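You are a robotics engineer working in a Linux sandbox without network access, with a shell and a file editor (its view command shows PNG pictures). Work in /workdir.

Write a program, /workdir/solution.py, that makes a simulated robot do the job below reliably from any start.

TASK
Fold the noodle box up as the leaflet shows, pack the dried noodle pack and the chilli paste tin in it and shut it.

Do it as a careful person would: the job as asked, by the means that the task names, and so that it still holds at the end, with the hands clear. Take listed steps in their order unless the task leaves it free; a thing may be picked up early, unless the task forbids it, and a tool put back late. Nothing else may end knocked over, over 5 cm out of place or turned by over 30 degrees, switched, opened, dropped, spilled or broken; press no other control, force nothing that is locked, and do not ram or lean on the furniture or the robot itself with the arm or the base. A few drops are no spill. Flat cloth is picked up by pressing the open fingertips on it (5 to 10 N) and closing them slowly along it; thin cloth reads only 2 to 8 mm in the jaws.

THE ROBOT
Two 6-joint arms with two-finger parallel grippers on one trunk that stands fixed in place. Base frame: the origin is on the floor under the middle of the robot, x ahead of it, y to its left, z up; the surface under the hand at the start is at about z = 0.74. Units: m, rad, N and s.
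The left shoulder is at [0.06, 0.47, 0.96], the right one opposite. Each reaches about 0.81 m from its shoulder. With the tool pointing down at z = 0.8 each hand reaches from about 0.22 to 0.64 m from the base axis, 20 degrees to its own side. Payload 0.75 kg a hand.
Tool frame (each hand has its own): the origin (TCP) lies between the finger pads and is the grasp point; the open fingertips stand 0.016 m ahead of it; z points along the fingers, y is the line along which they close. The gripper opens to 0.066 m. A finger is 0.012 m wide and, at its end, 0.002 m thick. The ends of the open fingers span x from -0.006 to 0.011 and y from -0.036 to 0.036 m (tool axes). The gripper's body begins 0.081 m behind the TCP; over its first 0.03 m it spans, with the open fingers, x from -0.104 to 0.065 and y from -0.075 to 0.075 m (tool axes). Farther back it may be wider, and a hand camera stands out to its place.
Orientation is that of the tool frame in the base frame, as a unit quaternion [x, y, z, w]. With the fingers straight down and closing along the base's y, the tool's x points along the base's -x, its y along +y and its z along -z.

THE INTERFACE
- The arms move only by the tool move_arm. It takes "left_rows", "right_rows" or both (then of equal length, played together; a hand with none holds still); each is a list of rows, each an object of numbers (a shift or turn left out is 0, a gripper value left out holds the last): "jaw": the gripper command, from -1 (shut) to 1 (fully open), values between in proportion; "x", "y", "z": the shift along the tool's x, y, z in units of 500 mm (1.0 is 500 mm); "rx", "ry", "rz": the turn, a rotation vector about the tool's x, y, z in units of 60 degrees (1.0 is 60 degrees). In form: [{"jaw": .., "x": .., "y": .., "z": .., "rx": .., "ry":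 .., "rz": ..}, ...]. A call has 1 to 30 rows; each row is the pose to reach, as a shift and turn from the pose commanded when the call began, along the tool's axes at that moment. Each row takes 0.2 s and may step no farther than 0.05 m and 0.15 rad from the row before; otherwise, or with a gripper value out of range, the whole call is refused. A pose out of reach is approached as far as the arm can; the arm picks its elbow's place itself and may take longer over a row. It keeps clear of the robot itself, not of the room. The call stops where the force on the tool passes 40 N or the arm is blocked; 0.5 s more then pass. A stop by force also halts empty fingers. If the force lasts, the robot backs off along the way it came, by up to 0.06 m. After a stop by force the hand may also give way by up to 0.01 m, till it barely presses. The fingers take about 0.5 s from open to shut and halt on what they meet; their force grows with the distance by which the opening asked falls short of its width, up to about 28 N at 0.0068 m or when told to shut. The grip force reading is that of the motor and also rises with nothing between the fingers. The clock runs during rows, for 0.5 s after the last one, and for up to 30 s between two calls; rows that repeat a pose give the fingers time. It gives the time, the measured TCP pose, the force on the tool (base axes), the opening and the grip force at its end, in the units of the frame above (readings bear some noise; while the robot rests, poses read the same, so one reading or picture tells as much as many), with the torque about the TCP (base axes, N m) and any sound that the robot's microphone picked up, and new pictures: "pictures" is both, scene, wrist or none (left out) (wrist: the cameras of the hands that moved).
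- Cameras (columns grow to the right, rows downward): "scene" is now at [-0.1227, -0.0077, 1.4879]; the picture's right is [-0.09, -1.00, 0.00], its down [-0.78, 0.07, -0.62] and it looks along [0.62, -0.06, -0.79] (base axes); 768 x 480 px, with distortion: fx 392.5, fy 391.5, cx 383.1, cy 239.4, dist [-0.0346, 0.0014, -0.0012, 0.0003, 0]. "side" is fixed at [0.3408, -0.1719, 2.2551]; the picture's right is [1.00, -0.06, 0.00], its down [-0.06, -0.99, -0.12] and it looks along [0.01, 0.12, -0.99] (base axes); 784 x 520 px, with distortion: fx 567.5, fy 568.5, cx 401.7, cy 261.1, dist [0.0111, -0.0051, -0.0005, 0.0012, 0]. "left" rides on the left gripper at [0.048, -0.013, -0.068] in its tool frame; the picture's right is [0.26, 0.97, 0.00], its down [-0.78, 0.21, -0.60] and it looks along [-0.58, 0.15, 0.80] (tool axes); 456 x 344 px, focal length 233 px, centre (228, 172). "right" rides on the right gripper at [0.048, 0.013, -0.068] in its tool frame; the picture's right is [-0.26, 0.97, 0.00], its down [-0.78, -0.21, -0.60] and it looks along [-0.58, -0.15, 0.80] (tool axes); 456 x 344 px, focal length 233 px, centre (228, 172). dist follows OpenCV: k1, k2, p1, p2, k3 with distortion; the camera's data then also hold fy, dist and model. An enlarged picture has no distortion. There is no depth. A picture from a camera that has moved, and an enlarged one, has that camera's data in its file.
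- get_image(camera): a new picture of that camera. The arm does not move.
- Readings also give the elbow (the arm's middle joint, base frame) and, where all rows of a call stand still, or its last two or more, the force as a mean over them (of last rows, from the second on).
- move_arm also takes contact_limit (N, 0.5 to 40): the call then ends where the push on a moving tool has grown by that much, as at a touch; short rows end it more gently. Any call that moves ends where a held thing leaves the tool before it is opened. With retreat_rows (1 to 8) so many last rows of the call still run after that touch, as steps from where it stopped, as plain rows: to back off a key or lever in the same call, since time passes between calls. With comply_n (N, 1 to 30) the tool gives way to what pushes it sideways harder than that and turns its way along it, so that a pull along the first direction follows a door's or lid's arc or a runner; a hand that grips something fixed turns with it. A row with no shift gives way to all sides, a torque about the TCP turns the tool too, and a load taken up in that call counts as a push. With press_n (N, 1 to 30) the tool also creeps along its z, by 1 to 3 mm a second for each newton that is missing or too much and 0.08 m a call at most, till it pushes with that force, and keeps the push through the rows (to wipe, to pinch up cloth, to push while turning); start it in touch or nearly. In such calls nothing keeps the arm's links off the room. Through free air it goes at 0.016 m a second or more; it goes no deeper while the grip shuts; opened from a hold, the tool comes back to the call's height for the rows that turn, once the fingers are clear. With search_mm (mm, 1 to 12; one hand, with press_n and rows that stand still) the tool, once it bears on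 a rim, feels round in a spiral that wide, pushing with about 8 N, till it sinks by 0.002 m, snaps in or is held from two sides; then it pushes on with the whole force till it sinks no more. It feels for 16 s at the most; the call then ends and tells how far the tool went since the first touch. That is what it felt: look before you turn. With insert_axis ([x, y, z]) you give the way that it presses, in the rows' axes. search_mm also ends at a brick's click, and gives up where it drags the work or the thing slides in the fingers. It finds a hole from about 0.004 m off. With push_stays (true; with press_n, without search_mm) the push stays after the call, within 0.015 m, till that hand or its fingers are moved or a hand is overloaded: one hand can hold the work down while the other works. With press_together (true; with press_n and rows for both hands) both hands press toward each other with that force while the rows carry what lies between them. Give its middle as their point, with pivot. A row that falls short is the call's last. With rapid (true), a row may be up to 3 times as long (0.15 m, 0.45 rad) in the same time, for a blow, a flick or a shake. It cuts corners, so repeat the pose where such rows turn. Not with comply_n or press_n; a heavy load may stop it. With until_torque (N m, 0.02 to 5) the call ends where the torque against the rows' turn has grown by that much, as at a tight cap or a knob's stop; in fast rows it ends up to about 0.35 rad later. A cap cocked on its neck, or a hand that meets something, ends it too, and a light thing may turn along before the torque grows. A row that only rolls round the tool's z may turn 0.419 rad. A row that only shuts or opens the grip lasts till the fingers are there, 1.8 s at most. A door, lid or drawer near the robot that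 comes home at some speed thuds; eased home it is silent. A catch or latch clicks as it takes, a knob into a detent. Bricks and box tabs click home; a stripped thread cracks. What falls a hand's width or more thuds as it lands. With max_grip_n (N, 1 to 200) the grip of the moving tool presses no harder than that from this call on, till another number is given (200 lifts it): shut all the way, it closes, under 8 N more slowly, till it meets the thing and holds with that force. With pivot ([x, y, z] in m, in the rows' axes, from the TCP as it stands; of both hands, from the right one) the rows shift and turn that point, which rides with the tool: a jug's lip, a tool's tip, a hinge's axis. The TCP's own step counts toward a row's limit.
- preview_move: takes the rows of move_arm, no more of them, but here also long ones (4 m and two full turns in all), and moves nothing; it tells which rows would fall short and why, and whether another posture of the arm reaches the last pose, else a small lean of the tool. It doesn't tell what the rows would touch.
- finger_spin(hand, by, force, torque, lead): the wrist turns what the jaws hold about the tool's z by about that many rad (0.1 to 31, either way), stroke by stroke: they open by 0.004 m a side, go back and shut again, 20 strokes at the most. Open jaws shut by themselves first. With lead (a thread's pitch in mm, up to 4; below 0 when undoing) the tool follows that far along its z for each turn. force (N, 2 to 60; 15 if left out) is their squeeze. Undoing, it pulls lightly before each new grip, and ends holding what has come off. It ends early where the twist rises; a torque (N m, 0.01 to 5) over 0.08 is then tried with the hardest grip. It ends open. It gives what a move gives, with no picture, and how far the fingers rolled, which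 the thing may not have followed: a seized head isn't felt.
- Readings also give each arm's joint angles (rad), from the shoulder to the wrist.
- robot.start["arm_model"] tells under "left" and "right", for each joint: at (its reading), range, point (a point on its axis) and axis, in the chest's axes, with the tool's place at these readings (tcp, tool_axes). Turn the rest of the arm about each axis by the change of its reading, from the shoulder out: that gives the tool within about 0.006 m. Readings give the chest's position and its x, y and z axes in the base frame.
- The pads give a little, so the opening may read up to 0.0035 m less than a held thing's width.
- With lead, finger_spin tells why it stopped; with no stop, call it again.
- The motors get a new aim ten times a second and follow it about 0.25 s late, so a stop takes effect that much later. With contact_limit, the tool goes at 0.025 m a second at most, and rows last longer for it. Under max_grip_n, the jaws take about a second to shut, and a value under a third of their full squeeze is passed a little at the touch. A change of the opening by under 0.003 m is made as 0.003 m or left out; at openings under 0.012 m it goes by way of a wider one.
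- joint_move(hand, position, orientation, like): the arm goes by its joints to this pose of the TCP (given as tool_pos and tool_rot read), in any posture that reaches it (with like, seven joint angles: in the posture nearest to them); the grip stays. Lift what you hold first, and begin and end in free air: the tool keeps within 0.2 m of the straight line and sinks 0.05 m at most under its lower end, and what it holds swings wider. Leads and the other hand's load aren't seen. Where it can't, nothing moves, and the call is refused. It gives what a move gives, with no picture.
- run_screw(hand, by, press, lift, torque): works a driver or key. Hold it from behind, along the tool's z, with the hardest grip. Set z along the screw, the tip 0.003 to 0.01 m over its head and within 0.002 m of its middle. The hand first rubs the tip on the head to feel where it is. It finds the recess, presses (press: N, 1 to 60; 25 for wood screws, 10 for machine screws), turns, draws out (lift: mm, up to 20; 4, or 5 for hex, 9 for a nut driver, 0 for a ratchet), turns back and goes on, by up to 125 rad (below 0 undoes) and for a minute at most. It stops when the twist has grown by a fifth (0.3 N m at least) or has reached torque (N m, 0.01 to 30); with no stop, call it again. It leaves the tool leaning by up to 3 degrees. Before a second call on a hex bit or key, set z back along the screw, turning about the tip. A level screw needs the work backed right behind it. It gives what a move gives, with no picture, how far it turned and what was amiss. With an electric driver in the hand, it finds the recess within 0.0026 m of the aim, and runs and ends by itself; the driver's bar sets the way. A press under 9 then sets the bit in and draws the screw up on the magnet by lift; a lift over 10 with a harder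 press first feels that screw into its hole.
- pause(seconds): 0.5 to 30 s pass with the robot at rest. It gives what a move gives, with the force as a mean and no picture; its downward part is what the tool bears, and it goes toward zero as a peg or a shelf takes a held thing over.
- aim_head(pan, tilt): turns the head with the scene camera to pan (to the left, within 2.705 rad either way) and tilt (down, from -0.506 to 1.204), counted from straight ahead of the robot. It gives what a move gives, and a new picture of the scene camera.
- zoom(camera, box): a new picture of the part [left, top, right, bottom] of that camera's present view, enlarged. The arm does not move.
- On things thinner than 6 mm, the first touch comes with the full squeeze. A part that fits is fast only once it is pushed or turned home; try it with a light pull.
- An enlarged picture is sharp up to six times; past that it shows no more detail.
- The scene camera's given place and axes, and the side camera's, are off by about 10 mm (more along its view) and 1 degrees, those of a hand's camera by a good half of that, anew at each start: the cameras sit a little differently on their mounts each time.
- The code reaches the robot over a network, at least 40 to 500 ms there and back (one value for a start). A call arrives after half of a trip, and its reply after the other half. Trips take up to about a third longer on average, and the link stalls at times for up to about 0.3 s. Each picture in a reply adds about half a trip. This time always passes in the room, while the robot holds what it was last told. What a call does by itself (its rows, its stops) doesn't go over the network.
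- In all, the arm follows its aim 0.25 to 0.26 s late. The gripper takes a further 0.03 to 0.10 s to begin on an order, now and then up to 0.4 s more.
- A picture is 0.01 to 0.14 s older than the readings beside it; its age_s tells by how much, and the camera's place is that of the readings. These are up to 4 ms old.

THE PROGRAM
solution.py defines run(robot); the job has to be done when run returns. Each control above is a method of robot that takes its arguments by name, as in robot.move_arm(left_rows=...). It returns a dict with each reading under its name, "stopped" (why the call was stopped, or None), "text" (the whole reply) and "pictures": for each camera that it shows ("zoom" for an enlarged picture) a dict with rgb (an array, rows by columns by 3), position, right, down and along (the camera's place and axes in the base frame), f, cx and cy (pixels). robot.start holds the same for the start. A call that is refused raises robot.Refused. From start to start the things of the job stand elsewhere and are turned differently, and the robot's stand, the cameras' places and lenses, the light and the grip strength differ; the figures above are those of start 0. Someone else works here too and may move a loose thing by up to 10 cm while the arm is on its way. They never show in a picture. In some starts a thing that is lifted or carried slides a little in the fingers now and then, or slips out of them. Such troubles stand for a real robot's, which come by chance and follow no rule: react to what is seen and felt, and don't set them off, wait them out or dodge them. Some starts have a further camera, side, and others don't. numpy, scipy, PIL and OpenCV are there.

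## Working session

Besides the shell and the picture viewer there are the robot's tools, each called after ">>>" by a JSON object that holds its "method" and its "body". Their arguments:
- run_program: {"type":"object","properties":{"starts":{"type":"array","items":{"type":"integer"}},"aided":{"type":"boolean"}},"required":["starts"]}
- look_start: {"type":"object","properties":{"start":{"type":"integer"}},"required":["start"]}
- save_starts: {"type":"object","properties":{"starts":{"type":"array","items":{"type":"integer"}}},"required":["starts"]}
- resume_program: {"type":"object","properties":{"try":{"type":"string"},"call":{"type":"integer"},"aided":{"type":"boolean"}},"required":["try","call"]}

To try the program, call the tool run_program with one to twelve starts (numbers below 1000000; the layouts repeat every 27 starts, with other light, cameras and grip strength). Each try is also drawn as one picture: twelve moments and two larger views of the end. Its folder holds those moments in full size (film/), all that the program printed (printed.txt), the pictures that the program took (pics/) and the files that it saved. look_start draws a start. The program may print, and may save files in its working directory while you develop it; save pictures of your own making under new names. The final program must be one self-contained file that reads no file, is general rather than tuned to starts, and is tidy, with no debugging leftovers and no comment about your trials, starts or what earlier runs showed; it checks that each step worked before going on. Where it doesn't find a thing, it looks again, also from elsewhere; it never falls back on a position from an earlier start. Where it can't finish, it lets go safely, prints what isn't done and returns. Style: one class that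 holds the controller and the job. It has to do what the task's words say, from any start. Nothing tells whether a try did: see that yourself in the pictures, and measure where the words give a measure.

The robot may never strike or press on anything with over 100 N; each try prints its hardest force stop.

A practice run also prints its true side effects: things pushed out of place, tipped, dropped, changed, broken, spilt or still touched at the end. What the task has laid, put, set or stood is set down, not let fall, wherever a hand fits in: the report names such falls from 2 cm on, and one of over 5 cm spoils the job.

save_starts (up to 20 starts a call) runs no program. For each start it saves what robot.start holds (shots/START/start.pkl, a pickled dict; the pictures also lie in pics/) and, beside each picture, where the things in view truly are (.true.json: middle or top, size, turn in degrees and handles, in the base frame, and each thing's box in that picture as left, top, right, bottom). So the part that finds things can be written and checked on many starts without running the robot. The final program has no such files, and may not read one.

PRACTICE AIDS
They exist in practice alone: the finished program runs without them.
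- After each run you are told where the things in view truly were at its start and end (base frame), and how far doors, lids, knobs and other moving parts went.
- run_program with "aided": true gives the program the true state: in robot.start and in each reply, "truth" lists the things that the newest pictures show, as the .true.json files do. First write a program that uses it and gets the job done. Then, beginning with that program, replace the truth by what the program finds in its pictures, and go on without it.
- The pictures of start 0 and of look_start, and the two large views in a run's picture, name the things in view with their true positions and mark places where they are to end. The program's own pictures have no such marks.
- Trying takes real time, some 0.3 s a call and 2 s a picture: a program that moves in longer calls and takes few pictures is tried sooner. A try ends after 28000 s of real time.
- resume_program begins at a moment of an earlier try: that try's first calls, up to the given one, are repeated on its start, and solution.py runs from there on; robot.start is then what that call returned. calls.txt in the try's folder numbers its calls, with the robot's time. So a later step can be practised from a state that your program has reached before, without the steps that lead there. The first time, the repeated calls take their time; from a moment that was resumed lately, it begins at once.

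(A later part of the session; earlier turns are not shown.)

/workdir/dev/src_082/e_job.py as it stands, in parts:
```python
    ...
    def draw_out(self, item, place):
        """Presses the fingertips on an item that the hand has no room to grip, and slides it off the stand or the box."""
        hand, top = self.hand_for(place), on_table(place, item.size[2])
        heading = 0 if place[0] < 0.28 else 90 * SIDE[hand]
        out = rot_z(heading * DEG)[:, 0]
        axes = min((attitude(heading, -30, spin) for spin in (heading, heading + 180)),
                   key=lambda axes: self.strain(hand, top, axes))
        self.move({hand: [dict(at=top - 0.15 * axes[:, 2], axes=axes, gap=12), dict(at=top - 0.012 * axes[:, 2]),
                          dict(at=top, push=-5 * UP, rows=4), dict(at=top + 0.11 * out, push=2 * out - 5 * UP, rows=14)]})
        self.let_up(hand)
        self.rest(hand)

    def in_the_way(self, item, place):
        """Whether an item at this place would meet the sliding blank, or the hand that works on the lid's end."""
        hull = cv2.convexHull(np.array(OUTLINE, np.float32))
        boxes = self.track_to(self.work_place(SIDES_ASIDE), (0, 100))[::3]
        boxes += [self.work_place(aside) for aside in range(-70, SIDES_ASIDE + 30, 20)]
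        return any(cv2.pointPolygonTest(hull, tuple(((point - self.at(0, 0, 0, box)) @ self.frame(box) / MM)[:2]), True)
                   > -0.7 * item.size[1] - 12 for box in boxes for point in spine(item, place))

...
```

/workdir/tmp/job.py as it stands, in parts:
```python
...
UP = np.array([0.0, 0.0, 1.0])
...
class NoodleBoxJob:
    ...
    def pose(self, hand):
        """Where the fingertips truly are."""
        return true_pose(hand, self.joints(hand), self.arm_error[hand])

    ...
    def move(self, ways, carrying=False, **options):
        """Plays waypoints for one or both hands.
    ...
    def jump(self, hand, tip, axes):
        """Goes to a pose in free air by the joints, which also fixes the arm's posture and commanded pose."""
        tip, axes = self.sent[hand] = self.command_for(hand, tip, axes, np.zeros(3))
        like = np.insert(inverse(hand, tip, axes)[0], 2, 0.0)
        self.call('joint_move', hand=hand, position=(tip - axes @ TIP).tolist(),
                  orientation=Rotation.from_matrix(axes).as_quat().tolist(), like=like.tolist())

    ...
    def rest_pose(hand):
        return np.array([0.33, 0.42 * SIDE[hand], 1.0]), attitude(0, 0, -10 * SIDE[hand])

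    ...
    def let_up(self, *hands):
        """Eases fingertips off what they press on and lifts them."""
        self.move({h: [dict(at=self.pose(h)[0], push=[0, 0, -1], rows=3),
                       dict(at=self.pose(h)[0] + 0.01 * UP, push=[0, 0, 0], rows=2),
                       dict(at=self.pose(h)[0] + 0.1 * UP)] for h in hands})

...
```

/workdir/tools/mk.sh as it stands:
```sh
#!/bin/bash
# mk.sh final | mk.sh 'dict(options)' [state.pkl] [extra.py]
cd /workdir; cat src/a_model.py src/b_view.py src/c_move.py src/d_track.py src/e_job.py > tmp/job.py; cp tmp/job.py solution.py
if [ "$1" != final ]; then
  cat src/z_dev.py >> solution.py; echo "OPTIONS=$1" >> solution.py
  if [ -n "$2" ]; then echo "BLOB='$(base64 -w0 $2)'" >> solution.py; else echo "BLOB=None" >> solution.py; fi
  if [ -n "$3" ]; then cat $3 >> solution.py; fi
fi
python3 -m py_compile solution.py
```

```bash
cd /workdir && grep -n "STAND\|HAND_BODY\|GRIP_HEIGHT\|^PACK\|^TIN\|^TIP\|STIFFNESS\|FRICTION\|^SAG" src/a_model.py src/b_view.py | head -30; grep -n "def spot_item" -A32 src/b_view.py; cat tools/dry.py | head -60
```

```text
src/a_model.py:22:TIP = np.array([0.0025, 0.0, 0.016])          # fingertips in the tool frame
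src/a_model.py:26:STIFFNESS = np.array([46.0, 260.0, 230.0, 12.0, 60.0, 10.0])        # N m / rad
src/a_model.py:27:FRICTION = np.array([1.4, 13.0, 8.0, 3.5, 4.0, 3.5]) * 1e-3         # rad of dead band
src/a_model.py:28:SAG = np.array([0.0, 0.040, 0.020, 0.06, 0.035, 0.0])               # rad per metre of lever
src/a_model.py:29:HAND_BODY = MM * np.array([(x, y, -92) for x in (-24, 24) for y in (-76, 76)] +
src/a_model.py:31:STAND = (0.195, 0.845)                        # the robot's stand lies behind this x and below this z
src/a_model.py:248:PACK = SimpleNamespace(name='dried noodle pack', size=(145, 46, 19), tint=(-10, 10, 0), patch=(84, 46, 19),
src/a_model.py:250:TIN = SimpleNamespace(name='chilli paste tin', size=(54, 54, 17), tint=(4.2, -8.4, 4.2), patch=(54, 54, 5),
src/a_model.py:252:GRIP_HEIGHT = 6.0
169:def spot_item(view, item, z, area):
170-    """Finds the item's coloured patch on a level plane; returns its (x, y, turn), or None."""
171-    step = max(MM, (area[1] - area[0]) / 300)
172-    colours, places = plan_of(view, z, step, area)
173-    tint, light = colours @ item.tint * (colours[..., :2].max(-1) > 0.9 * colours[..., 2]), colours.sum(-1) + 20
174-    vivid = cv2.morphologyEx(np.uint8(tint > light), cv2.MORPH_OPEN, np.ones((3, 3)))
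175-    pale = tint > 0.4 * np.maximum(light, 1.8 * GREY)                  # grain on dark things is no pale colour
176-    glare = cv2.getStructuringElement(cv2.MORPH_ELLIPSE, (2 * int(GLARE / 2 / step) + 1,) * 2)
177-    mask = cv2.morphologyEx(vivid | cv2.dilate(vivid, glare, iterations=2) * pale, cv2.MORPH_CLOSE, glare)
178-    found = []
179-    for contour in cv2.findContours(mask, cv2.RETR_EXTERNAL, cv2.CHAIN_APPROX_NONE)[0]:
180-        points = places[contour[:, 0, 1], contour[:, 0, 0], :2] / MM
181-        middle, sides, turn = cv2.minAreaRect(points.astype(np.float32))
182-        turn, sides = turn + 90 * (sides[1] > sides[0]), np.sort(sides)[::-1] + step / MM
183-        ratio = sides / item.patch[:2]
184-        filled = cv2.contourArea(cv2.convexHull(contour)) * (step / MM) ** 2 / sides.prod()
185-        if ratio.min() > 0.35 and ratio.max() < 1.6 and filled > 0.45:
186-            found.append((np.abs(np.log(ratio)).sum(), middle[0] * MM, middle[1] * MM, turn * DEG * (item is PACK)))
187-    return np.array(min(found)[1:]) if found else None
"""dry.py layout... : plays tmp/job.py on an ideal robot and reports reach and clearance."""
import traceback,sys,pickle,json,glob,importlib.util; sys.path.insert(0,'/workdir/dev')
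from geo import *
sp=importlib.util.spec_from_file_location('sol','/workdir/tmp/job.py'); M=importlib.util.module_from_spec(sp); sp.loader.exec_module(M)
FAST='-f' in sys.argv
class Fake:
    class Refused(Exception): pass
    def __init__(s):
        s.P={h:M.NoodleBoxJob.rest_pose(h) for h in HANDS}; s.jaw={h:1 for h in HANDS}; s.n=0; s.width={}; s.start=s.rep(); s.last=''; s.rows=0
    def rep(s):
        r={'stopped':None,'text':'heard: click' if s.n%2 else '','clock':0}
        for h,(t,R) in s.P.items():
            r[h+'_tool_pos']=t-R@TIP; r[h+'_tool_rot']=Rotation.from_matrix(R).as_quat(); r[h+'_contact_force']=np.zeros(3); r[h+'_grip_width']=max((s.jaw[h]+1)*0.033,s.width.get(h,0)); r[h+'_grasp_force']=0
        return r
    def check(s,moving):
        o={}
        for h in moving:
            l=limits(h,*s.P[h])
            if l: o[h]=(0,' '.join(l))
        if FAST: return o
        A={h:arm(h,*s.P[h],s.jaw[h]) for h in HANDS}; g=gap(A['left'],A['right'])
        if g[0]<0.012: o['arms']=(g[0],f'{g[0]*1000:.0f} {g[1]}/{g[2]}')
        J=s.job; F=J.folds if J.mirror>0 else {k.translate(str.maketrans('+-','-+')):v for k,v in J.folds.items()}
        Bx=[b for b in boxparts(J.box,F)]
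        tag=[f.name for f in traceback.extract_stack() if f.filename.endswith('job.py')]
        for h in moving:
            p=plate(A[h]); w=low(A[h])
            if p[0]<0.010: o[h+' plate']=(p[0],f'{p[0]*1000:.0f} {p[1]}')
            if w[0]<0.005: o[h+' table']=(w[0],f'{w[0]*1000:.0f} {w[1]}')
            g=gap(A[h] if 'rest' in tag or s.P[h][0][2]>0.815 else A[h][2:],Bx)
            if g[0]<0.006: o[h+' box']=(g[0],f'{g[0]*1000:.0f} {g[1]}/{g[2]}')
        return o
    def move_arm(s,left_rows=None,right_rows=None,**k):
        s.n+=1; S=dict(s.P); R={'left':left_rows,'right':right_rows}; W={}
        for i in range(len(left_rows or right_rows)):
            s.rows+=1
            for h,rows in R.items():
                if rows:
                    r=rows[i]; t,A=S[h]; B=A@from_vector(np.array([r['rx'],r['ry'],r['rz']])*60*DEG)
                    s.P[h]=(t-A@TIP+A@[r['x'],r['y'],r['z']]*0.5+B@TIP,B); s.jaw[h]=r['jaw']
            for a,b in s.check([h for h in R if R[h]]).items():
                if a not in W or b[0]<=W[a][0]: W[a]=b
        t='; '.join(f'{a}: {b[1]}' for a,b in W.items())
        if t and t!=s.last: print('!!',s.n,[f'{f.name}:{f.lineno}' for f in traceback.extract_stack() if f.filename.endswith('job.py') and f.name not in('move','play','call','run','<lambda>')][-2:],t)
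        s.last=t
        return s.rep()
    def joint_move(s,hand,position,orientation,like=None):
        s.n+=1; R=Rotation.from_quat(orientation).as_matrix(); s.P[hand]=(np.array(position)+R@TIP,R); return s.rep()
    def pause(s,**k): s.n+=1; s.rows+=k['seconds']*5; return s.rep()
M.SAG[:]=0; M.FRICTION[:]=0; M.STIFFNESS[:]=1e9; M.LIFT_LEAD=-1e-6
class Dry(M.NoodleBoxJob):
    def calibrate(s):
        b=s.T['noodle box']; s.box=np.array([*b['centre'][:2],b['yaw']*DEG]); s.mirror=1 if np.cos(s.box[2])<0 else -1; s.front_hand,s.back_hand=HANDS[::s.mirror]; s.found_at=s.box[0]
        s.items={i.name:np.array([*s.T[i.name]['centre'][:2],s.T[i.name]['yaw']*DEG*(i is M.PACK)]) for i in (M.PACK,M.TIN)}; s.packed=set()
    def observe(s,e=None): s.folds.update(e or {})
    def find_item(s,i): return s.items[i.name]
    def hand_view(s,h): return h
    def draw_out(s,i,p): super().draw_out(i,p); s.items[i.name]=p+[0.1,0,0]; print('   draw')
    def look_at(s,*a): return None
    def spot_near(s,h,i,p,lifted=0):
```

```bash
cd /workdir && tools/mk.sh 'dict(use_truth=False,last=8)' && echo built
```

```text
built
```

>>> {"method": "run_program", "body": {"starts": [241,214,187], "aided": true}}

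```text
start 241: the program ran to its end; ended at 758 s after 299 calls; force stops 0; side effects: none; picture: runs/085_start241/film.png
truly, at the start (base frame, m): noodle box middle [0.381, 0.05, 0.741], turned -159.0 degrees; dried noodle pack middle [0.229, 0.396, 0.749], turned -84.0 degrees; noodle box inside top [0.382, 0.048, 0.742], turned -159.0 degrees; chilli paste tin middle [0.366, -0.386, 0.748], turned -46.0 degrees; noodle box right back ear middle [0.288, -0.066, 0.741], turned to 0.0 degrees (shut 90.0, open 0.0); noodle box back wall middle [0.415, -0.037, 0.741], turned to -0.0 degrees (shut 90.0, open 0.0); noodle box lid middle [0.448, -0.121, 0.741], turned to 0.0 degrees (shut 90.0, open 0.0); noodle box right side middle [0.267, 0.006, 0.741], turned to 0.0 degrees (shut 90.0, open 0.0); noodle box lid tongue middle [0.473, -0.187, 0.741], turned to 0.0 degrees (shut 90.0, open 0.0); noodle box wall top middle [0.335, 0.169, 0.741], turned to -0.0 degrees (shut 90.0, open 0.0); noodle box front wall middle [0.347, 0.136, 0.741], turned to -0.0 degrees (shut 90.0, open 0.0); noodle box right front ear middle [0.236, 0.087, 0.741], turned to -0.0 degrees (shut 90.0, open 0.0); noodle box inner wall middle [0.322, 0.201, 0.741], turned to -0.0 degrees (shut 90.0, open 0.0); noodle box left back ear middle [0.528, 0.027, 0.741], turned to 0.0 degrees (shut 90.0, open 0.0); noodle box left side middle [0.495, 0.095, 0.741], turned to 0.0 degrees (shut 90.0, open 0.0); noodle box left front ear middle [0.463, 0.175, 0.741], turned to -0.0 degrees (shut 90.0, open 0.0)
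truly, at the end (base frame, m): noodle box middle [0.409, 0.025, 0.741], turned 180.0 degrees; dried noodle pack middle [0.411, -0.008, 0.751], turned 179.0 degrees; noodle box inside top [0.409, 0.022, 0.742], turned 180.0 degrees; chilli paste tin middle [0.366, -0.386, 0.748], turned -46.0 degrees; noodle box lid tongue middle [0.407, -0.164, 0.876], turned to 67.2 degrees (shut 90.0, open 0.0); noodle box lid middle [0.407, -0.126, 0.825], turned to 0.6 degrees (shut 90.0, open 0.0); noodle box wall top middle [0.409, 0.083, 0.803], turned to 87.0 degrees (shut 90.0, open 0.0); noodle box right front ear middle [0.345, 0.084, 0.772], turned to 90.5 degrees (shut 90.0, open 0.0); noodle box front wall middle [0.409, 0.087, 0.772], turned to 88.8 degrees (shut 90.0, open 0.0); noodle box inner wall middle [0.409, 0.079, 0.773], turned to 94.2 degrees (shut 90.0, open 0.0); noodle box left front ear middle [0.473, 0.083, 0.772], turned to 89.5 degrees (shut 90.0, open 0.0); noodle box back wall middle [0.408, -0.06, 0.763], turned to 42.8 degrees (shut 90.0, open 0.0)
truly, parts that move: noodle box right back ear turns from 90 (shut) to 0 (open) degrees: 0 at the start, -0.4 to 143.2 on the way, 84.2 at the end; noodle box back wall turns from 90 (shut) to 0 (open) degrees: -0 at the start, -0.6 to 88.9 on the way, 42.8 at the end; noodle box lid turns from 90 (shut) to 0 (open) degrees: 0 at the start, -0.1 to 8.8 on the way, 0.6 at the end; noodle box right side turns from 90 (shut) to 0 (open) degrees: 0 at the start, 0 to 145.2 on the way, 88.8 at the end; noodle box lid tongue turns from 90 (shut) to 0 (open) degrees: 0 at the start, 0 to 115.2 on the way, 67.2 at the end; noodle box wall top turns from 90 (shut) to 0 (open) degrees: -0 at the start, -0 to 102.2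 on the way, 87 at the end; noodle box front wall turns from 90 (shut) to 0 (open) degrees: -0 at the start, -0.1 to 90.4 on the way, 88.8 at the end; noodle box right front ear turns from 90 (shut) to 0 (open) degrees: -0 at the start, -8.5 to 149.2 on the way, 90.5 at the end
[271] 7 BW=43 LID=1 TG=67
The box is folded, packed and shut.

start 214: the program ran to its end; ended at 783 s after 307 calls; force stops 0; side effects: none; picture: runs/085_start214/film.png
truly, at the start (base frame, m): noodle box middle [0.381, 0.05, 0.741], turned -159.0 degrees; dried noodle pack middle [0.229, 0.396, 0.749], turned -84.0 degrees; noodle box inside top [0.382, 0.048, 0.742], turned -159.0 degrees; chilli paste tin middle [0.366, -0.386, 0.748], turned -46.0 degrees; noodle box wall top middle [0.335, 0.169, 0.741], turned to -0.0 degrees (shut 90.0, open 0.0); noodle box inner wall middle [0.322, 0.201, 0.741], turned to -0.0 degrees (shut 90.0, open 0.0); noodle box front wall middle [0.347, 0.136, 0.741], turned to -0.0 degrees (shut 90.0, open 0.0); noodle box left front ear middle [0.463, 0.175, 0.741], turned to -0.0 degrees (shut 90.0, open 0.0); noodle box right back ear middle [0.288, -0.066, 0.741], turned to 0.0 degrees (shut 90.0, open 0.0); noodle box right side middle [0.267, 0.006, 0.741], turned to 0.0 degrees (shut 90.0, open 0.0); noodle box left side middle [0.495, 0.095, 0.741], turned to 0.0 degrees (shut 90.0, open 0.0); noodle box right front ear middle [0.236, 0.087, 0.741], turned to -0.0 degrees (shut 90.0, open 0.0); noodle box back wall middle [0.415, -0.037, 0.741], turned to -0.0 degrees (shut 90.0, open 0.0); noodle box lid middle [0.448, -0.121, 0.741], turned to 0.0 degrees (shut 90.0, open 0.0); noodle box left back ear middle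 [0.528, 0.027, 0.741], turned to 0.0 degrees (shut 90.0, open 0.0); noodle box lid tongue middle [0.473, -0.187, 0.741], turned to 0.0 degrees (shut 90.0, open 0.0)
truly, at the end (base frame, m): noodle box middle [0.406, 0.024, 0.741], turned 180.0 degrees; dried noodle pack middle [0.408, -0.01, 0.751], turned -180.0 degrees; noodle box inside top [0.406, 0.022, 0.742], turned 180.0 degrees; chilli paste tin middle [0.366, -0.386, 0.748], turned -46.0 degrees; noodle box lid tongue middle [0.405, -0.163, 0.879], turned to 67.1 degrees (shut 90.0, open 0.0); noodle box lid middle [0.405, -0.125, 0.826], turned to 0.7 degrees (shut 90.0, open 0.0); noodle box wall top middle [0.407, 0.083, 0.803], turned to 88.6 degrees (shut 90.0, open 0.0); noodle box right front ear middle [0.342, 0.083, 0.772], turned to 91.3 degrees (shut 90.0, open 0.0); noodle box front wall middle [0.407, 0.086, 0.772], turned to 88.5 degrees (shut 90.0, open 0.0); noodle box inner wall middle [0.407, 0.079, 0.773], turned to 92.6 degrees (shut 90.0, open 0.0); noodle box left front ear middle [0.471, 0.083, 0.772], turned to 89.5 degrees (shut 90.0, open 0.0); noodle box back wall middle [0.406, -0.06, 0.763], turned to 43.6 degrees (shut 90.0, open 0.0)
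truly, parts that move: noodle box wall top turns from 90 (shut) to 0 (open) degrees: -0 at the start, -0 to 102.2 on the way, 88.6 at the end; noodle box inner wall turns from 90 (shut) to 0 (open) degrees: -0 at the start, -0.1 to 95.8 on the way, 92.6 at the end; noodle box front wall turns from 90 (shut) to 0 (open) degrees: -0 at the start, -0.1 to 90.4 on the way, 88.5 at the end; noodle box left front ear turns from 90 (shut) to 0 (open) degrees: -0 at the start, -14.7 to 150.5 on the way, 89.5 at the end; noodle box right back ear turns from 90 (shut) to 0 (open) degrees: 0 at the start, -0.5 to 143.4 on the way, 84.4 at the end; noodle box right side turns from 90 (shut) to 0 (open) degrees: 0 at the start, 0 to 145.9 on the way, 88.8 at the end; noodle box left side turns from 90 (shut) to 0 (open) degrees: 0 at the start, 0 to 148.2 on the way, 89 at the end; noodle box right front ear turns from 90 (shut) to 0 (open) degrees: -0 at the start, -10 to 149 on the way, 91.3 at the end
[279] 7 BW=44 LID=1 TG=67
The box is folded, packed and shut.

start 187: the program ran to its end; ended at 808 s after 323 calls; force stops 0; side effects: none; picture: runs/085_start187/film.png
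truly, at the start (base frame, m): noodle box middle [0.381, 0.05, 0.741], turned -159.0 degrees; dried noodle pack middle [0.229, 0.396, 0.749], turned -84.0 degrees; noodle box inside top [0.382, 0.048, 0.742], turned -159.0 degrees; chilli paste tin middle [0.366, -0.386, 0.748], turned -46.0 degrees; noodle box inner wall middle [0.322, 0.201, 0.741], turned to -0.0 degrees (shut 90.0, open 0.0); noodle box wall top middle [0.335, 0.169, 0.741], turned to -0.0 degrees (shut 90.0, open 0.0); noodle box front wall middle [0.347, 0.136, 0.741], turned to -0.0 degrees (shut 90.0, open 0.0); noodle box left front ear middle [0.463, 0.175, 0.741], turned to -0.0 degrees (shut 90.0, open 0.0); noodle box right back ear middle [0.288, -0.066, 0.741], turned to 0.0 degrees (shut 90.0, open 0.0); noodle box right side middle [0.267, 0.006, 0.741], turned to 0.0 degrees (shut 90.0, open 0.0); noodle box right front ear middle [0.236, 0.087, 0.741], turned to -0.0 degrees (shut 90.0, open 0.0); noodle box back wall middle [0.415, -0.037, 0.741], turned to -0.0 degrees (shut 90.0, open 0.0); noodle box left side middle [0.495, 0.095, 0.741], turned to 0.0 degrees (shut 90.0, open 0.0); noodle box lid middle [0.448, -0.121, 0.741], turned to 0.0 degrees (shut 90.0, open 0.0); noodle box left back ear middle [0.528, 0.027, 0.741], turned to 0.0 degrees (shut 90.0, open 0.0); noodle box lid tongue middle [0.473, -0.187, 0.741], turned to 0.0 degrees (shut 90.0, open 0.0)
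truly, at the end (base frame, m): noodle box middle [0.406, 0.025, 0.741], turned 179.0 degrees; dried noodle pack middle [0.408, -0.008, 0.751], turned 180.0 degrees; noodle box inside top [0.406, 0.022, 0.742], turned 179.0 degrees; chilli paste tin middle [0.366, -0.386, 0.748], turned -46.0 degrees; noodle box lid tongue middle [0.404, -0.165, 0.875], turned to 67.3 degrees (shut 90.0, open 0.0); noodle box lid middle [0.404, -0.127, 0.824], turned to 1.1 degrees (shut 90.0, open 0.0); noodle box wall top middle [0.406, 0.083, 0.803], turned to 86.9 degrees (shut 90.0, open 0.0); noodle box right front ear middle [0.342, 0.084, 0.772], turned to 89.9 degrees (shut 90.0, open 0.0); noodle box front wall middle [0.406, 0.087, 0.772], turned to 89.0 degrees (shut 90.0, open 0.0); noodle box inner wall middle [0.406, 0.079, 0.773], turned to 94.3 degrees (shut 90.0, open 0.0); noodle box left front ear middle [0.471, 0.083, 0.772], turned to 89.5 degrees (shut 90.0, open 0.0); noodle box back wall middle [0.405, -0.06, 0.763], turned to 41.9 degrees (shut 90.0, open 0.0)
truly, parts that move: noodle box inner wall turns from 90 (shut) to 0 (open) degrees: -0 at the start, -0.1 to 105.7 on the way, 94.3 at the end; noodle box wall top turns from 90 (shut) to 0 (open) degrees: -0 at the start, -0 to 102.2 on the way, 86.9 at the end; noodle box front wall turns from 90 (shut) to 0 (open) degrees: -0 at the start, -0.1 to 90.4 on the way, 89 at the end; noodle box left front ear turns from 90 (shut) to 0 (open) degrees: -0 at the start, -12 to 149.2 on the way, 89.5 at the end; noodle box right back ear turns from 90 (shut) to 0 (open) degrees: 0 at the start, 0 to 143.7 on the way, 84.6 at the end; noodle box right side turns from 90 (shut) to 0 (open) degrees: 0 at the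 start, 0 to 144.8 on the way, 88.9 at the end; noodle box right front ear turns from 90 (shut) to 0 (open) degrees: -0 at the start, -7.8 to 148.9 on the way, 89.9 at the end; noodle box back wall turns from 90 (shut) to 0 (open) degrees: -0 at the start, -0.9 to 88.5 on the way, 41.9 at the end
[295] 7 BW=42 LID=1 TG=67
The box is folded, packed and shut.
```

```bash
cd /workdir && cp dev/solution_082.py solution.py; for s in 241 214 187; do echo == $s; sed -n '/STAGE 8/,$p' runs/085_start$s/log.txt | cut -c1-190; grep -A2 "^cal mirror" runs/085_start$s/log.txt; grep "cal vs" runs/085_start$s/log.txt; done; diff <(cut -d' ' -f1-4 runs/085_start241/calls.txt) <(cut -d' ' -f1-4 runs/084_start241/calls.txt) | head -8
```

```text
== 241
[271] STAGE 8 packing the noodles
[272] find dried noodle pack at [ 173. -403.] err [5.8 4.2] -2.9 z 0.749 tilt 0
[273] take_wall:956 l -4 -58 108.6 e 1 -1 -2 g40 |box 1 -1 0.1  F 11 3
[274] OBS check_unmoved:895 1.1s err 0.6 0.2 -0.1  moved 2 q0.91
[275] take_wall:958 l -5 -57 21.4 e 1 -0 -2 g26 |box 1 0 -0.1  F 4 2
[276] slide_tray:970 l -5 -55 20.9 e 0 2 -2 g8 |box 1 2 -0.4  F 13 2
[277] leave_wall:961 l -5 -56 118.6 e 0 1 -2 g40 |box 1 2 -0.4  F 6 1
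[278] rest:613 l 81 -396 260.4 e 1 -1 0 g40 |box 1 2 -0.4  F 5 2
[279] OBS bring_to:916 1.6s err 0.2 -0.5 0.2  moved 2 q0.92
[280] find dried noodle pack at [ 179. -374.] err [4.7 4.4] -1.2 z 0.749 tilt 0
[281] draw_out:1503 l 75 -374 21.4 e 6 1 2 g12 |box 0 -0 0.2  F 29 1
[282] let_up:617 l 77 -374 118.4 e 2 -0 -3 g12 |box 0 -0 0.2  F 5 2
[283] rest:613 l 86 -394 259.8 e 2 2 -0 g12 |box 0 -0 0.2  F 7 2
[284] find dried noodle pack at [  74. -374.] err [4.4 3.7] 0.4 z 0.749 tilt 0
[285] OBS check_unmoved:895 1.5s err -0.0 -0.5 0.2  moved 0 q0.91
[286] pick_up:1444 l 75 -354 76.3 e 3 -1 -2 g66 |box -0 -0 0.2  F 4 0
[287] close dried noodle pack at [  79. -370.] err [-0.4 -0.1] 0.4 z 0.749 tilt 0 
[288] pick_up:1452 l 81 -361 32.8 e 3 -0 -2 g66 |box -0 -0 0.2  F 4 1
[289] pick_up:1452 l 78 -363 27.9 e 2 -0 -3 g66 |box -0 -0 0.2  F 7 2
[290] close dried noodle pack at [  79. -370.] err [-0.4 -0.2] 0.4 z 0.749 tilt 0 
[291] pick_up:1455 l 80 -370 5.3 e 4 -0 -3 g66 |box -0 -0 0.2  F 5 1
[292] pick_up:1456 l 81 -370 4.2 e 4 -1 -4 g46 |box -0 -0 0.2  F 4 1
[293] carry:1472 l 2 24 102.1 e 2 -1 -1 g46 |box -0 -0 0.2  F 15 1
[294] close dried noodle pack at [ 3. 24.] err [-1.4 -0.6] 1.1 z 0.848 tilt 1 held [-1.  0.]
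[295] carry:1480 l -3 33 6.0 e 0 0 -2 g46 |box -0 -0 0.2  F 10 1
[296] carry:1487 l 1 25 101.2 e 2 0 -2 g52 |box -0 -0 0.0  F 7 1
[297] rest:613 l 85 -396 259.2 e 2 0 -1 g52 |box -0 -0 0.0  F 5 2
[298] OBS pack:1571 1.3s err -0.2 -0.2 0.1  moved 0 q0.92
[299] find dried noodle pack at [-10.  33.] err [7.2 0.1] 1.1 z 0.751 tilt 0
cal mirror 1
[-18.   8.  -3.  61.   1. -12.   3.  -1.  -4.   4.  -3.   1.   0.   1.   0.  -1.  -8.   0.]
[  8.   1.  -5. -32.  -5.   8.  -1.  -2.   7.   0.  -8.   1.  -3.  -0.  -1.  -1.   2.   0.]
cal vs truth [ 0.5 -1.8] -0.07
== 214
[279] STAGE 8 packing the noodles
[280] find dried noodle pack at [ 165. -403.] err [5.6 4.7] -0.2 z 0.749 tilt 0
[281] take_wall:956 l -2 -59 107.1 e 4 -2 -4 g40 |box 0 -1 0.7  F 12 3
[282] OBS check_unmoved:895 1.5s err 0.8 -0.1 0.2  moved 1 q0.98
[283] take_wall:958 l -5 -58 20.3 e 1 -1 -3 g26 |box 1 -0 0.2  F 3 2
[284] slide_tray:970 l -3 -56 19.9 e 3 1 -3 g8 |box 3 3 -0.4  F 12 2
[285] leave_wall:961 l -4 -59 116.5 e 2 -2 -4 g40 |box 3 3 -0.4  F 4 2
[286] rest:613 l 78 -396 261.8 e -2 -1 2 g40 |box 3 3 -0.4  F 6 2
[287] OBS bring_to:916 1.2s err 0.5 0.6 0.1  moved 3 q0.95
[288] find dried noodle pack at [ 175. -375.] err [5.5 4.8] -0.2 z 0.749 tilt 0
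[289] draw_out:1503 l 71 -376 20.8 e 7 -0 2 g12 |box 1 1 0.1  F 27 2
[290] let_up:617 l 74 -376 119.8 e 2 0 -1 g12 |box 1 1 0.1  F 4 2
[291] rest:613 l 81 -396 262.0 e -0 0 2 g12 |box 1 1 0.1  F 7 2
[292] find dried noodle pack at [  73. -375.] err [5.6 4.4] -0.7 z 0.749 tilt 0
[293] OBS check_unmoved:895 1.4s err 0.6 0.5 0.1  moved 0 q0.94
[294] pick_up:1444 l 74 -356 75.5 e 3 -2 -3 g66 |box 1 1 0.1  F 4 2
[295] close dried noodle pack at [  78. -371.] err [ 0.7 -0.3] -0.3 z 0.749 tilt 0 
[296] pick_up:1452 l 79 -362 31.6 e 2 0 -3 g66 |box 1 1 0.1  F 4 1
[297] pick_up:1452 l 78 -364 28.9 e 2 -0 -2 g66 |box 1 1 0.1  F 3 2
[298] close dried noodle pack at [  78. -371.] err [ 0.7 -0. ] -0.6 z 0.749 tilt 0 
[299] pick_up:1455 l 79 -371 6.0 e 3 -1 -2 g66 |box 1 1 0.1  F 4 1
[300] pick_up:1456 l 79 -371 5.8 e 4 -1 -3 g46 |box 1 1 0.1  F 5 1
[301] carry:1472 l 2 24 101.5 e 2 -1 -1 g46 |box 1 1 0.1  F 15 1
[302] close dried noodle pack at [ 2. 24.] err [-0.8 -0.6] 0.1 z 0.845 tilt 1 held [-0. -1.]
[303] carry:1480 l -2 34 7.9 e -0 2 -0 g46 |box 1 1 0.1  F 7 2
[304] carry:1487 l 2 26 103.2 e 2 1 0 g52 |box 1 1 0.1  F 15 1
[305] rest:613 l 83 -395 260.2 e 2 2 0 g52 |box 1 1 0.1  F 5 1
[306] OBS pack:1571 1.1s err 0.6 0.5 0.2  moved 0 q0.95
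[307] find dried noodle pack at [-11.  35.] err [ 9.  -0.7] 0.1 z 0.751 tilt 0
cal mirror 1
[-18.   8.  -3.  61.   1. -16.  -3.   2.  -0.   5.  -4.   1.   1.   1.  -0.  -3.  -6.   0.]
[  7.   3.  -7. -32.  -4.  -3.  -3.  -3.  -2.  -3.  -1.  -0.  -3.   0.  -1.   0.   1.   0.]
cal vs truth [ 0.8 -1.6] -0.06
== 187
[295] STAGE 8 packing the noodles
[296] find dried noodle pack at [ 165. -401.] err [9.2 3.8] -5.9 z 0.749 tilt 0
[297] take_wall:956 l -5 -58 109.1 e 1 -1 -2 g40 |box 1 0 -0.2  F 12 3
[298] OBS check_unmoved:895 1.0s err 0.2 0.1 0.1  moved 1 q0.91
[299] take_wall:958 l -5 -57 21.9 e 1 -0 -1 g26 |box 0 0 0.1  F 5 3
[300] slide_tray:970 l -4 -56 21.5 e 2 1 -1 g8 |box 2 2 -0.7  F 13 2
[301] leave_wall:961 l -4 -57 116.5 e 1 0 -4 g40 |box 2 2 -0.6  F 6 2
[302] rest:613 l 80 -395 259.5 e -0 -0 -1 g40 |box 2 2 -0.6  F 5 2
[303] OBS bring_to:916 1.3s err -0.1 -0.0 0.1  moved 3 q0.91
[304] find dried noodle pack at [ 172. -373.] err [9.2 3.8] -5.9 z 0.749 tilt 0
[305] draw_out:1503 l 67 -373 20.9 e 6 2 2 g12 |box -0 -0 0.1  F 31 2
[306] let_up:617 l 70 -373 117.5 e 2 -0 -3 g12 |box -0 -0 0.1  F 5 2
[307] rest:613 l 84 -396 259.8 e 1 -0 -0 g12 |box -0 -0 0.1  F 4 1
[308] find dried noodle pack at [  70. -371.] err [5.7 3.7] -0.7 z 0.749 tilt 0
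[309] OBS check_unmoved:895 1.6s err -0.0 0.1 0.1  moved 0 q0.89
[310] pick_up:1444 l 69 -351 73.8 e 1 -1 -4 g66 |box -0 0 0.1  F 4 1
[311] close dried noodle pack at [  75. -366.] err [ 0.6 -0.8] -0.1 z 0.749 tilt 0 
[312] pick_up:1452 l 76 -358 31.2 e 2 0 -4 g66 |box -0 0 0.1  F 4 1
[313] pick_up:1452 l 76 -361 28.4 e 3 -1 -3 g66 |box -0 0 0.1  F 4 1
[314] close dried noodle pack at [  76. -366.] err [ 0.3 -0.7] -0.2 z 0.749 tilt 0 
[315] pick_up:1455 l 78 -368 5.6 e 5 -2 -3 g66 |box -0 0 0.1  F 2 1
[316] pick_up:1456 l 77 -369 5.2 e 5 -3 -4 g45 |box -0 0 0.1  F 6 1
[317] carry:1472 l 3 23 100.5 e 3 -2 -3 g45 |box -0 0 0.1  F 15 0
[318] close dried noodle pack at [ 6. 23.] err [-0.5 -0.8] 1.1 z 0.845 tilt 1 held [-3.  0.]
[319] carry:1480 l -5 33 7.4 e 1 -1 -1 g45 |box -0 0 -0.0  F 13 1
[320] carry:1487 l 1 23 94.8 e 1 -2 -8 g52 |box -0 0 -0.0  F 9 1
[321] rest:613 l 84 -396 259.3 e 1 -0 -1 g52 |box -0 0 -0.0  F 6 1
[322] OBS pack:1571 1.2s err 0.2 -0.4 -0.0  moved 1 q0.91
[323] find dried noodle pack at [-11.  32.] err [9.2 0. ] 0.1 z 0.751 tilt 0
cal mirror 1
[-18.   8.  -2.  60.   1. -13.   2.   1.  -2.  -3.   5.   1.   3.   1.  -0.  -3.  -7.   0.]
[  7.   2.  -6. -31.  -5.   9.   3.  -0.   4.  -7.   1.   1.  -1.   0.  -0.  -2.   2.   0.]
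cal vs truth [ 2.3 -1.8] -0.06
1c1
< 1 1.7 s joint_move
---
> 1 1.6 s joint_move
6c6
< 6 9.6 s joint_move
---
> 6 9.7 s joint_move
```

```bash
cd /workdir && sed -n 1,82p src/e_job.py; ls runs/085_start241/*.pkl runs/085_start214/state_8* runs/085_start187/state_8*
```

```text
    # ------------------------------------------------------------ placing and holding the box
    def work_place(self, aside):
        """A place of the box, square to the robot and aside mm toward the front hand."""
        ahead = np.clip(self.found_at - 0.045, 0.415, 0.425) - 0.005 * (aside < SIDES_ASIDE)
        return np.array([ahead, aside * MM * self.mirror, np.pi * (self.mirror > 0)])

    def bring_to(self, aside):
        """Slides the box to where both arms reach what is to be done next."""
        goal = self.work_place(aside)
        for _ in range(3):
            if self.lies_at(goal):
                return
            (self.slide_tray if self.folds['inner'] > 75 else self.drag_blank)(goal)
            self.rest(*HANDS)
            self.observe()
        if not self.lies_at(goal):
            raise RuntimeError('the box does not slide into place')

    def track_to(self, goal, point):
        """The box's places on a way to the goal, in steps of 8 mm for this point of it."""
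        change = np.array([*(goal - self.box)[:2], wrap(goal[2] - self.box[2])])
        count = int((np.linalg.norm(change[:2]) + abs(change[2]) * np.linalg.norm(point) * MM) / 0.008) + 2
        return [self.box + change * s for s in np.linspace(0, 1, count + 1)]

    def drag_blank(self, goal):
        """Presses a fingertip of each hand on the flat panels and slides the blank to the goal."""
        spots, axes = {}, {}
        for hand, y in ((self.front_hand, -115 if self.folds['front'] < 15 else -10), (self.back_hand, 165)):
            span = 60 if abs(y) > 50 else 20
            spots[hand] = min(((x, y) for x in range(-span, span + 1, 20)), key=lambda p: abs(self.at(*p)[0] - 0.38))
            out = max(((self.at(*spots[hand], 0, box) - shoulder(hand))[:2] for box in (self.box, goal)),
                      key=np.linalg.norm)
            heading = np.arctan2(out[1], out[0]) / DEG
            axes[hand] = attitude(heading, np.arcsin(np.clip((np.linalg.norm(out) - 0.51) / 0.216, 0, 0.75)) / DEG, heading)
        self.move({h: [dict(at=self.at(*spots[h], 90), axes=axes[h], gap=0)] for h in HANDS})
        self.check_unmoved()
        self.move({h: [dict(at=self.at(*spots[h], 10)), dict(at=self.at(*spots[h], 2), push=[0, 0, -5], rows=3)]
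                   for h in HANDS})
        self.check_unmoved()
        ways = {}
        for hand in HANDS:
            held = self.local(self.pose(hand)[0])
            track = np.array([self.at(*held, box) for box in self.track_to(goal, (60, 165))])
            ways[hand] = [dict(at=b, push=2.2 * unit(b - a + 1e-9) + [0, 0, -8.5]) for a, b in zip(track, track[1:])]
        self.move({h: way + [dict(rows=2)] for h, way in ways.items()})
        self.box = goal
        self.let_up(*HANDS)

    def wall_grip(self, tilt=0.0, force=0.0, gap=0.0, z=8, **more):
        """A waypoint for the front hand on the rolled wall, the tray tipped by tilt about its front edge."""
        lift = rot_x(tilt * DEG) @ [0, 5, z]
        return self.finger(lift + [0, -62, 0], self.tool(180, -10, 1 + tilt), gap, push=(0, 0, -force), **more)

    def take_wall(self):
        self.move({self.front_hand: [self.wall_grip(gap=40, z=110)]})
        self.check_unmoved()
        self.move({self.front_hand: [self.wall_grip(gap=40, z=30, rows=5), self.wall_grip(gap=26, z=22, rows=2)]})

    def leave_wall(self):
        self.move({self.front_hand: [self.wall_grip(gap=26, z=22, rows=4), self.wall_grip(gap=40, z=120)]})

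    def slide_tray(self, goal):
        """Pinches the rolled wall and slides the tray to the goal."""
        hand = self.front_hand
        self.take_wall()
        way = [self.wall_grip(z=22, rows=4)]
        for self.box in self.track_to(goal, (60, 60)):
            way.append(self.wall_grip(z=22))
        self.move({hand: way + [dict(rows=3)]})
        self.leave_wall()

    def hold_down(self, hand, x, y, gap=OPEN, force=13, lean=42):
        """Pins the blank to the table with both fingertips of a hand."""
        axes = self.tool(270, 0, -lean) if hand == self.back_hand else self.tool(90, 0, lean)
        self.move({hand: [self.finger((x, y, 100), axes, gap)]})
        self.check_unmoved()
        self.move({hand: [self.finger((x, y, 10), axes, gap), self.finger((x, y, 2), axes, gap, push=(0, 0, -4), rows=3)]})
        self.move({hand: [self.finger(self.finger_place(hand), axes, gap, push=(0, 0, -force), rows=3, ease=0)]})
        self.check_unmoved()

    # ------------------------------------------------------------ sides and ears
runs/085_start187/state_8_295.pkl
runs/085_start214/state_8_279.pkl
runs/085_start241/records.pkl
runs/085_start241/state_1_82.pkl
runs/085_start241/state_2_86.pkl
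runs/085_start241/state_3_128.pkl
runs/085_start241/state_4_156.pkl
runs/085_start241/state_5_175.pkl
runs/085_start241/state_6_202.pkl
runs/085_start241/state_7_245.pkl
runs/085_start241/state_8_271.pkl
```

```bash
cd /workdir && python3 - <<'E'
p='src/e_job.py'; s=open(p).read()
old='''        self.move({hand: [dict(at=top - 0.15 * axes[:, 2], axes=axes, gap=12), dict(at=top - 0.012 * axes[:, 2]),
                          dict(at=top, push=-5 * UP, rows=4), dict(at=top + 0.11 * out, push=2 * out - 5 * UP, rows=14)]})
'''
new='''        self.move({hand: [dict(at=top - 0.15 * axes[:, 2], axes=axes, gap=12), dict(at=top - 0.012 * axes[:, 2]),
                          dict(at=top, push=-3 * UP, rows=4)]})
        held = self.pose(hand)[0]
        self.move({hand: [dict(at=held, rows=2), dict(at=held + 0.11 * out, push=2 * out - 5 * UP, rows=14)]})
'''
assert old in s; open(p,'w').write(s.replace(old,new))
E
tools/mk.sh 'dict(use_truth=False,first=8,last=8)' runs/085_start187/state_8_295.pkl && echo ok
```

```text
ok
```

>>> {"method": "resume_program", "body": {"try": "085_start187", "call": 295, "aided": true}}

```text
start 187: the program ran to its end; ended at 808 s after 29 calls; force stops 0; side effects: none; picture: runs/086_start187/film.png
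truly, at the start (base frame, m): noodle box middle [0.381, 0.05, 0.741], turned -159.0 degrees; dried noodle pack middle [0.229, 0.396, 0.749], turned -84.0 degrees; noodle box inside top [0.382, 0.048, 0.742], turned -159.0 degrees; chilli paste tin middle [0.366, -0.386, 0.748], turned -46.0 degrees; noodle box inner wall middle [0.322, 0.201, 0.741], turned to -0.0 degrees (shut 90.0, open 0.0); noodle box wall top middle [0.335, 0.169, 0.741], turned to -0.0 degrees (shut 90.0, open 0.0); noodle box front wall middle [0.347, 0.136, 0.741], turned to -0.0 degrees (shut 90.0, open 0.0); noodle box left front ear middle [0.463, 0.175, 0.741], turned to -0.0 degrees (shut 90.0, open 0.0); noodle box right back ear middle [0.288, -0.066, 0.741], turned to 0.0 degrees (shut 90.0, open 0.0); noodle box right side middle [0.267, 0.006, 0.741], turned to 0.0 degrees (shut 90.0, open 0.0); noodle box right front ear middle [0.236, 0.087, 0.741], turned to -0.0 degrees (shut 90.0, open 0.0); noodle box back wall middle [0.415, -0.037, 0.741], turned to -0.0 degrees (shut 90.0, open 0.0); noodle box left side middle [0.495, 0.095, 0.741], turned to 0.0 degrees (shut 90.0, open 0.0); noodle box lid middle [0.448, -0.121, 0.741], turned to 0.0 degrees (shut 90.0, open 0.0); noodle box left back ear middle [0.528, 0.027, 0.741], turned to 0.0 degrees (shut 90.0, open 0.0); noodle box lid tongue middle [0.473, -0.187, 0.741], turned to 0.0 degrees (shut 90.0, open 0.0)
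truly, at the end (base frame, m): noodle box middle [0.406, 0.026, 0.741], turned 180.0 degrees; dried noodle pack middle [0.407, -0.007, 0.751], turned 180.0 degrees; noodle box inside top [0.406, 0.024, 0.742], turned 180.0 degrees; chilli paste tin middle [0.366, -0.386, 0.748], turned -46.0 degrees; noodle box lid tongue middle [0.405, -0.166, 0.873], turned to 67.3 degrees (shut 90.0, open 0.0); noodle box lid middle [0.405, -0.127, 0.822], turned to 1.1 degrees (shut 90.0, open 0.0); noodle box wall top middle [0.407, 0.084, 0.803], turned to 86.8 degrees (shut 90.0, open 0.0); noodle box right front ear middle [0.342, 0.086, 0.772], turned to 89.9 degrees (shut 90.0, open 0.0); noodle box front wall middle [0.407, 0.088, 0.772], turned to 89.1 degrees (shut 90.0, open 0.0); noodle box inner wall middle [0.407, 0.081, 0.773], turned to 94.4 degrees (shut 90.0, open 0.0); noodle box left front ear middle [0.471, 0.085, 0.772], turned to 89.5 degrees (shut 90.0, open 0.0); noodle box back wall middle [0.406, -0.059, 0.762], turned to 41.0 degrees (shut 90.0, open 0.0)
truly, parts that move: noodle box inner wall turns from 90 (shut) to 0 (open) degrees: -0 at the start, -0.1 to 105.7 on the way, 94.4 at the end; noodle box wall top turns from 90 (shut) to 0 (open) degrees: -0 at the start, -0 to 102.2 on the way, 86.8 at the end; noodle box front wall turns from 90 (shut) to 0 (open) degrees: -0 at the start, -0.1 to 90.4 on the way, 89.1 at the end; noodle box left front ear turns from 90 (shut) to 0 (open) degrees: -0 at the start, -12 to 149.2 on the way, 89.5 at the end; noodle box right back ear turns from 90 (shut) to 0 (open) degrees: 0 at the start, 0 to 143.7 on the way, 84.6 at the end; noodle box right side turns from 90 (shut) to 0 (open) degrees: 0 at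 the start, 0 to 144.8 on the way, 88.9 at the end; noodle box right front ear turns from 90 (shut) to 0 (open) degrees: -0 at the start, -7.8 to 148.9 on the way, 89.9 at the end; noodle box back wall turns from 90 (shut) to 0 (open) degrees: -0 at the start, -0.9 to 88.5 on the way, 41 at the end
The box is folded, packed and shut.
```

```bash
cd /workdir && grep -A8 -m1 -B1 draw_out runs/086_start187/log.txt | cut -c1-170
```

```text
[304] find dried noodle pack at [ 171. -372.] err [9.2 3.8] -5.9 z 0.749 tilt 0
[305] draw_out:1503 l 172 -374 21.0 e 0 -2 2 g12 |box 0 -0 0.2  F 36 2
[306] draw_out:1506 l 66 -375 21.2 e 4 0 0 g12 |box 0 -0 0.2  F 22 2
[307] let_up:617 l 67 -375 118.5 e 1 0 -3 g12 |box 0 -0 0.2  F 5 2
[308] rest:613 l 83 -396 259.6 e 1 -1 -0 g12 |box 0 -0 0.2  F 7 1
[309] find dried noodle pack at [  69. -374.] err [5.4 3.7] -0.2 z 0.749 tilt 0
[310] OBS check_unmoved:895 1.0s err 0.4 -0.0 0.2  moved 0 q0.92
[311] pick_up:1444 l 69 -354 75.0 e 2 -1 -3 g66 |box 0 -0 0.2  F 4 1
[312] close dried noodle pack at [  75. -369.] err [ 0.1 -1. ] -0.2 z 0.749 tilt 0 
[313] pick_up:1452 l 78 -362 32.2 e 4 -1 -3 g66 |box 0 -0 0.2  F 4 1
```

```bash
cd /workdir && python3 - <<'E'
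p='src/e_job.py'; s=open(p).read()
a=s.index("        self.move({hand: [dict(at=top - 0.15 * axes[:, 2], axes=axes, gap=12)")
b=s.index("    def in_the_way")
new='''        near = top - 0.007 * axes[:, 2]
        self.move({hand: [dict(at=top - 0.15 * axes[:, 2], axes=axes, gap=12), dict(at=top - 0.02 * axes[:, 2]),
                          dict(at=near, rows=3)]})
        self.move({hand: [dict(rows=8), dict(at=near + 0.11 * out, rows=14)]}, press_n=4)
        self.let_up(hand)
        self.jump(hand, *self.rest_pose(hand))

'''
open(p,'w').write(s[:a]+new+s[b:])
E
tools/mk.sh 'dict(use_truth=False,first=8,last=8)' runs/085_start187/state_8_295.pkl && echo ok
```

```text
ok
```

>>> {"method": "resume_program", "body": {"try": "085_start187", "call": 295, "aided": true}}

```text
start 187: the program ran to its end; ended at 808 s after 29 calls; force stops 0; side effects: none; picture: runs/087_start187/film.png
truly, at the start (base frame, m): noodle box middle [0.381, 0.05, 0.741], turned -159.0 degrees; dried noodle pack middle [0.229, 0.396, 0.749], turned -84.0 degrees; noodle box inside top [0.382, 0.048, 0.742], turned -159.0 degrees; chilli paste tin middle [0.366, -0.386, 0.748], turned -46.0 degrees; noodle box inner wall middle [0.322, 0.201, 0.741], turned to -0.0 degrees (shut 90.0, open 0.0); noodle box wall top middle [0.335, 0.169, 0.741], turned to -0.0 degrees (shut 90.0, open 0.0); noodle box front wall middle [0.347, 0.136, 0.741], turned to -0.0 degrees (shut 90.0, open 0.0); noodle box left front ear middle [0.463, 0.175, 0.741], turned to -0.0 degrees (shut 90.0, open 0.0); noodle box right back ear middle [0.288, -0.066, 0.741], turned to 0.0 degrees (shut 90.0, open 0.0); noodle box right side middle [0.267, 0.006, 0.741], turned to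 0.0 degrees (shut 90.0, open 0.0); noodle box right front ear middle [0.236, 0.087, 0.741], turned to -0.0 degrees (shut 90.0, open 0.0); noodle box back wall middle [0.415, -0.037, 0.741], turned to -0.0 degrees (shut 90.0, open 0.0); noodle box left side middle [0.495, 0.095, 0.741], turned to 0.0 degrees (shut 90.0, open 0.0); noodle box lid middle [0.448, -0.121, 0.741], turned to 0.0 degrees (shut 90.0, open 0.0); noodle box left back ear middle [0.528, 0.027, 0.741], turned to 0.0 degrees (shut 90.0, open 0.0); noodle box lid tongue middle [0.473, -0.187, 0.741], turned to 0.0 degrees (shut 90.0, open 0.0)
truly, at the end (base frame, m): noodle box middle [0.405, 0.025, 0.741], turned 180.0 degrees; dried noodle pack middle [0.405, -0.007, 0.751], turned 179.0 degrees; noodle box inside top [0.405, 0.022, 0.742], turned 180.0 degrees; chilli paste tin middle [0.366, -0.386, 0.748], turned -46.0 degrees; noodle box lid tongue middle [0.404, -0.164, 0.876], turned to 67.3 degrees (shut 90.0, open 0.0); noodle box lid middle [0.404, -0.126, 0.825], turned to 1.1 degrees (shut 90.0, open 0.0); noodle box wall top middle [0.406, 0.083, 0.803], turned to 86.9 degrees (shut 90.0, open 0.0); noodle box right front ear middle [0.342, 0.084, 0.772], turned to 90.0 degrees (shut 90.0, open 0.0); noodle box front wall middle [0.406, 0.087, 0.772], turned to 89.1 degrees (shut 90.0, open 0.0); noodle box inner wall middle [0.406, 0.079, 0.773], turned to 94.3 degrees (shut 90.0, open 0.0); noodle box left front ear middle [0.47, 0.084, 0.772], turned to 89.5 degrees (shut 90.0, open 0.0); noodle box back wall middle [0.405, -0.06, 0.763], turned to 42.4 degrees (shut 90.0, open 0.0)
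truly, parts that move: noodle box inner wall turns from 90 (shut) to 0 (open) degrees: -0 at the start, -0 to 94.4 on the way, 94.3 at the end; noodle box wall top turns from 90 (shut) to 0 (open) degrees: -0 at the start, -0 to 86.9 on the way, 86.9 at the end; noodle box front wall turns from 90 (shut) to 0 (open) degrees: -0 at the start, -0 to 89.1 on the way, 89.1 at the end; noodle box left front ear turns from 90 (shut) to 0 (open) degrees: -0 at the start, -0 to 89.5 on the way, 89.5 at the end; noodle box right back ear turns from 90 (shut) to 0 (open) degrees: 0 at the start, 0 to 84.7 on the way, 84.6 at the end; noodle box right side turns from 90 (shut) to 0 (open) degrees: 0 at the start, 0 to 88.9 on the way, 88.9 at the end; noodle box right front ear turns from 90 (shut) to 0 (open) degrees: -0 at the start, -0 to 90.1 on the way, 90 at the end; noodle box back wall turns from 90 (shut) to 0 (open) degrees: -0 at the start, -0 to 42.5 on the way, 42.4 at the end
The box is folded, packed and shut.
```

```bash
cd /workdir && grep -A10 -m1 -B1 draw_out runs/087_start187/log.txt | cut -c1-220
```

```text
[304] find dried noodle pack at [ 171. -374.] err [9.2 3.8] -5.9 z 0.749 tilt 0
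[305] draw_out:1504 l 172 -375 22.1 e 5 -1 -3 g12 |box 1 -0 0.0  F 4 2
[306] draw_out:1506 l 68 -374 21.3 e 11 1 -4 g12 |box 1 -0 0.0  F 20 2
[307] let_up:617 l 73 -375 113.4 e 5 -1 -8 g12 |box 1 -0 0.0  F 5 2
[309] find dried noodle pack at [  72. -374.] err [5.2 3.9] 0.0 z 0.749 tilt 0
[310] OBS check_unmoved:895 1.0s err 0.5 -0.3 0.0  moved 0 q0.90
[311] pick_up:1444 l 72 -354 77.3 e 2 -1 -1 g66 |box 1 -0 0.0  F 5 1
[312] close dried noodle pack at [  77. -369.] err [ 0.1 -0.7] 0.4 z 0.749 tilt 0 
[313] pick_up:1452 l 78 -361 34.8 e 2 -0 -0 g66 |box 1 -0 0.0  F 4 1
[314] pick_up:1452 l 76 -362 27.7 e 2 -0 -1 g66 |box 1 -0 0.0  F 7 1
[315] close dried noodle pack at [  77. -369.] err [-0.2 -0.6] 0.3 z 0.749 tilt 0 
[316] pick_up:1455 l 77 -370 5.7 e 2 -1 -1 g66 |box 1 -0 0.0  F 3 1
```

```bash
cd /workdir && python3 - <<'E'
p='src/e_job.py'; s=open(p).read()
a=s.index("        near = top - 0.007 * axes[:, 2]")
b=s.index("    def in_the_way")
new='''        self.move({hand: [dict(at=top - 0.15 * axes[:, 2], axes=axes, gap=12), dict(at=top - 0.03 * axes[:, 2]),
                          dict(at=top - 0.013 * axes[:, 2], rows=2)]})
        with suppress(RuntimeError):
            self.move({hand: [dict(at=top, rows=14)]}, contact_limit=8)
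        self.move({hand: [dict(rows=3), dict(at=self.aim[hand][0] + 0.11 * out, rows=14)]}, press_n=4)
        self.let_up(hand)
        self.jump(hand, *self.rest_pose(hand))

'''
open(p,'w').write(s[:a]+new+s[b:])
E
tools/mk.sh 'dict(use_truth=False,first=8,last=8)' runs/085_start187/state_8_295.pkl && echo ok
```

```text
ok
```

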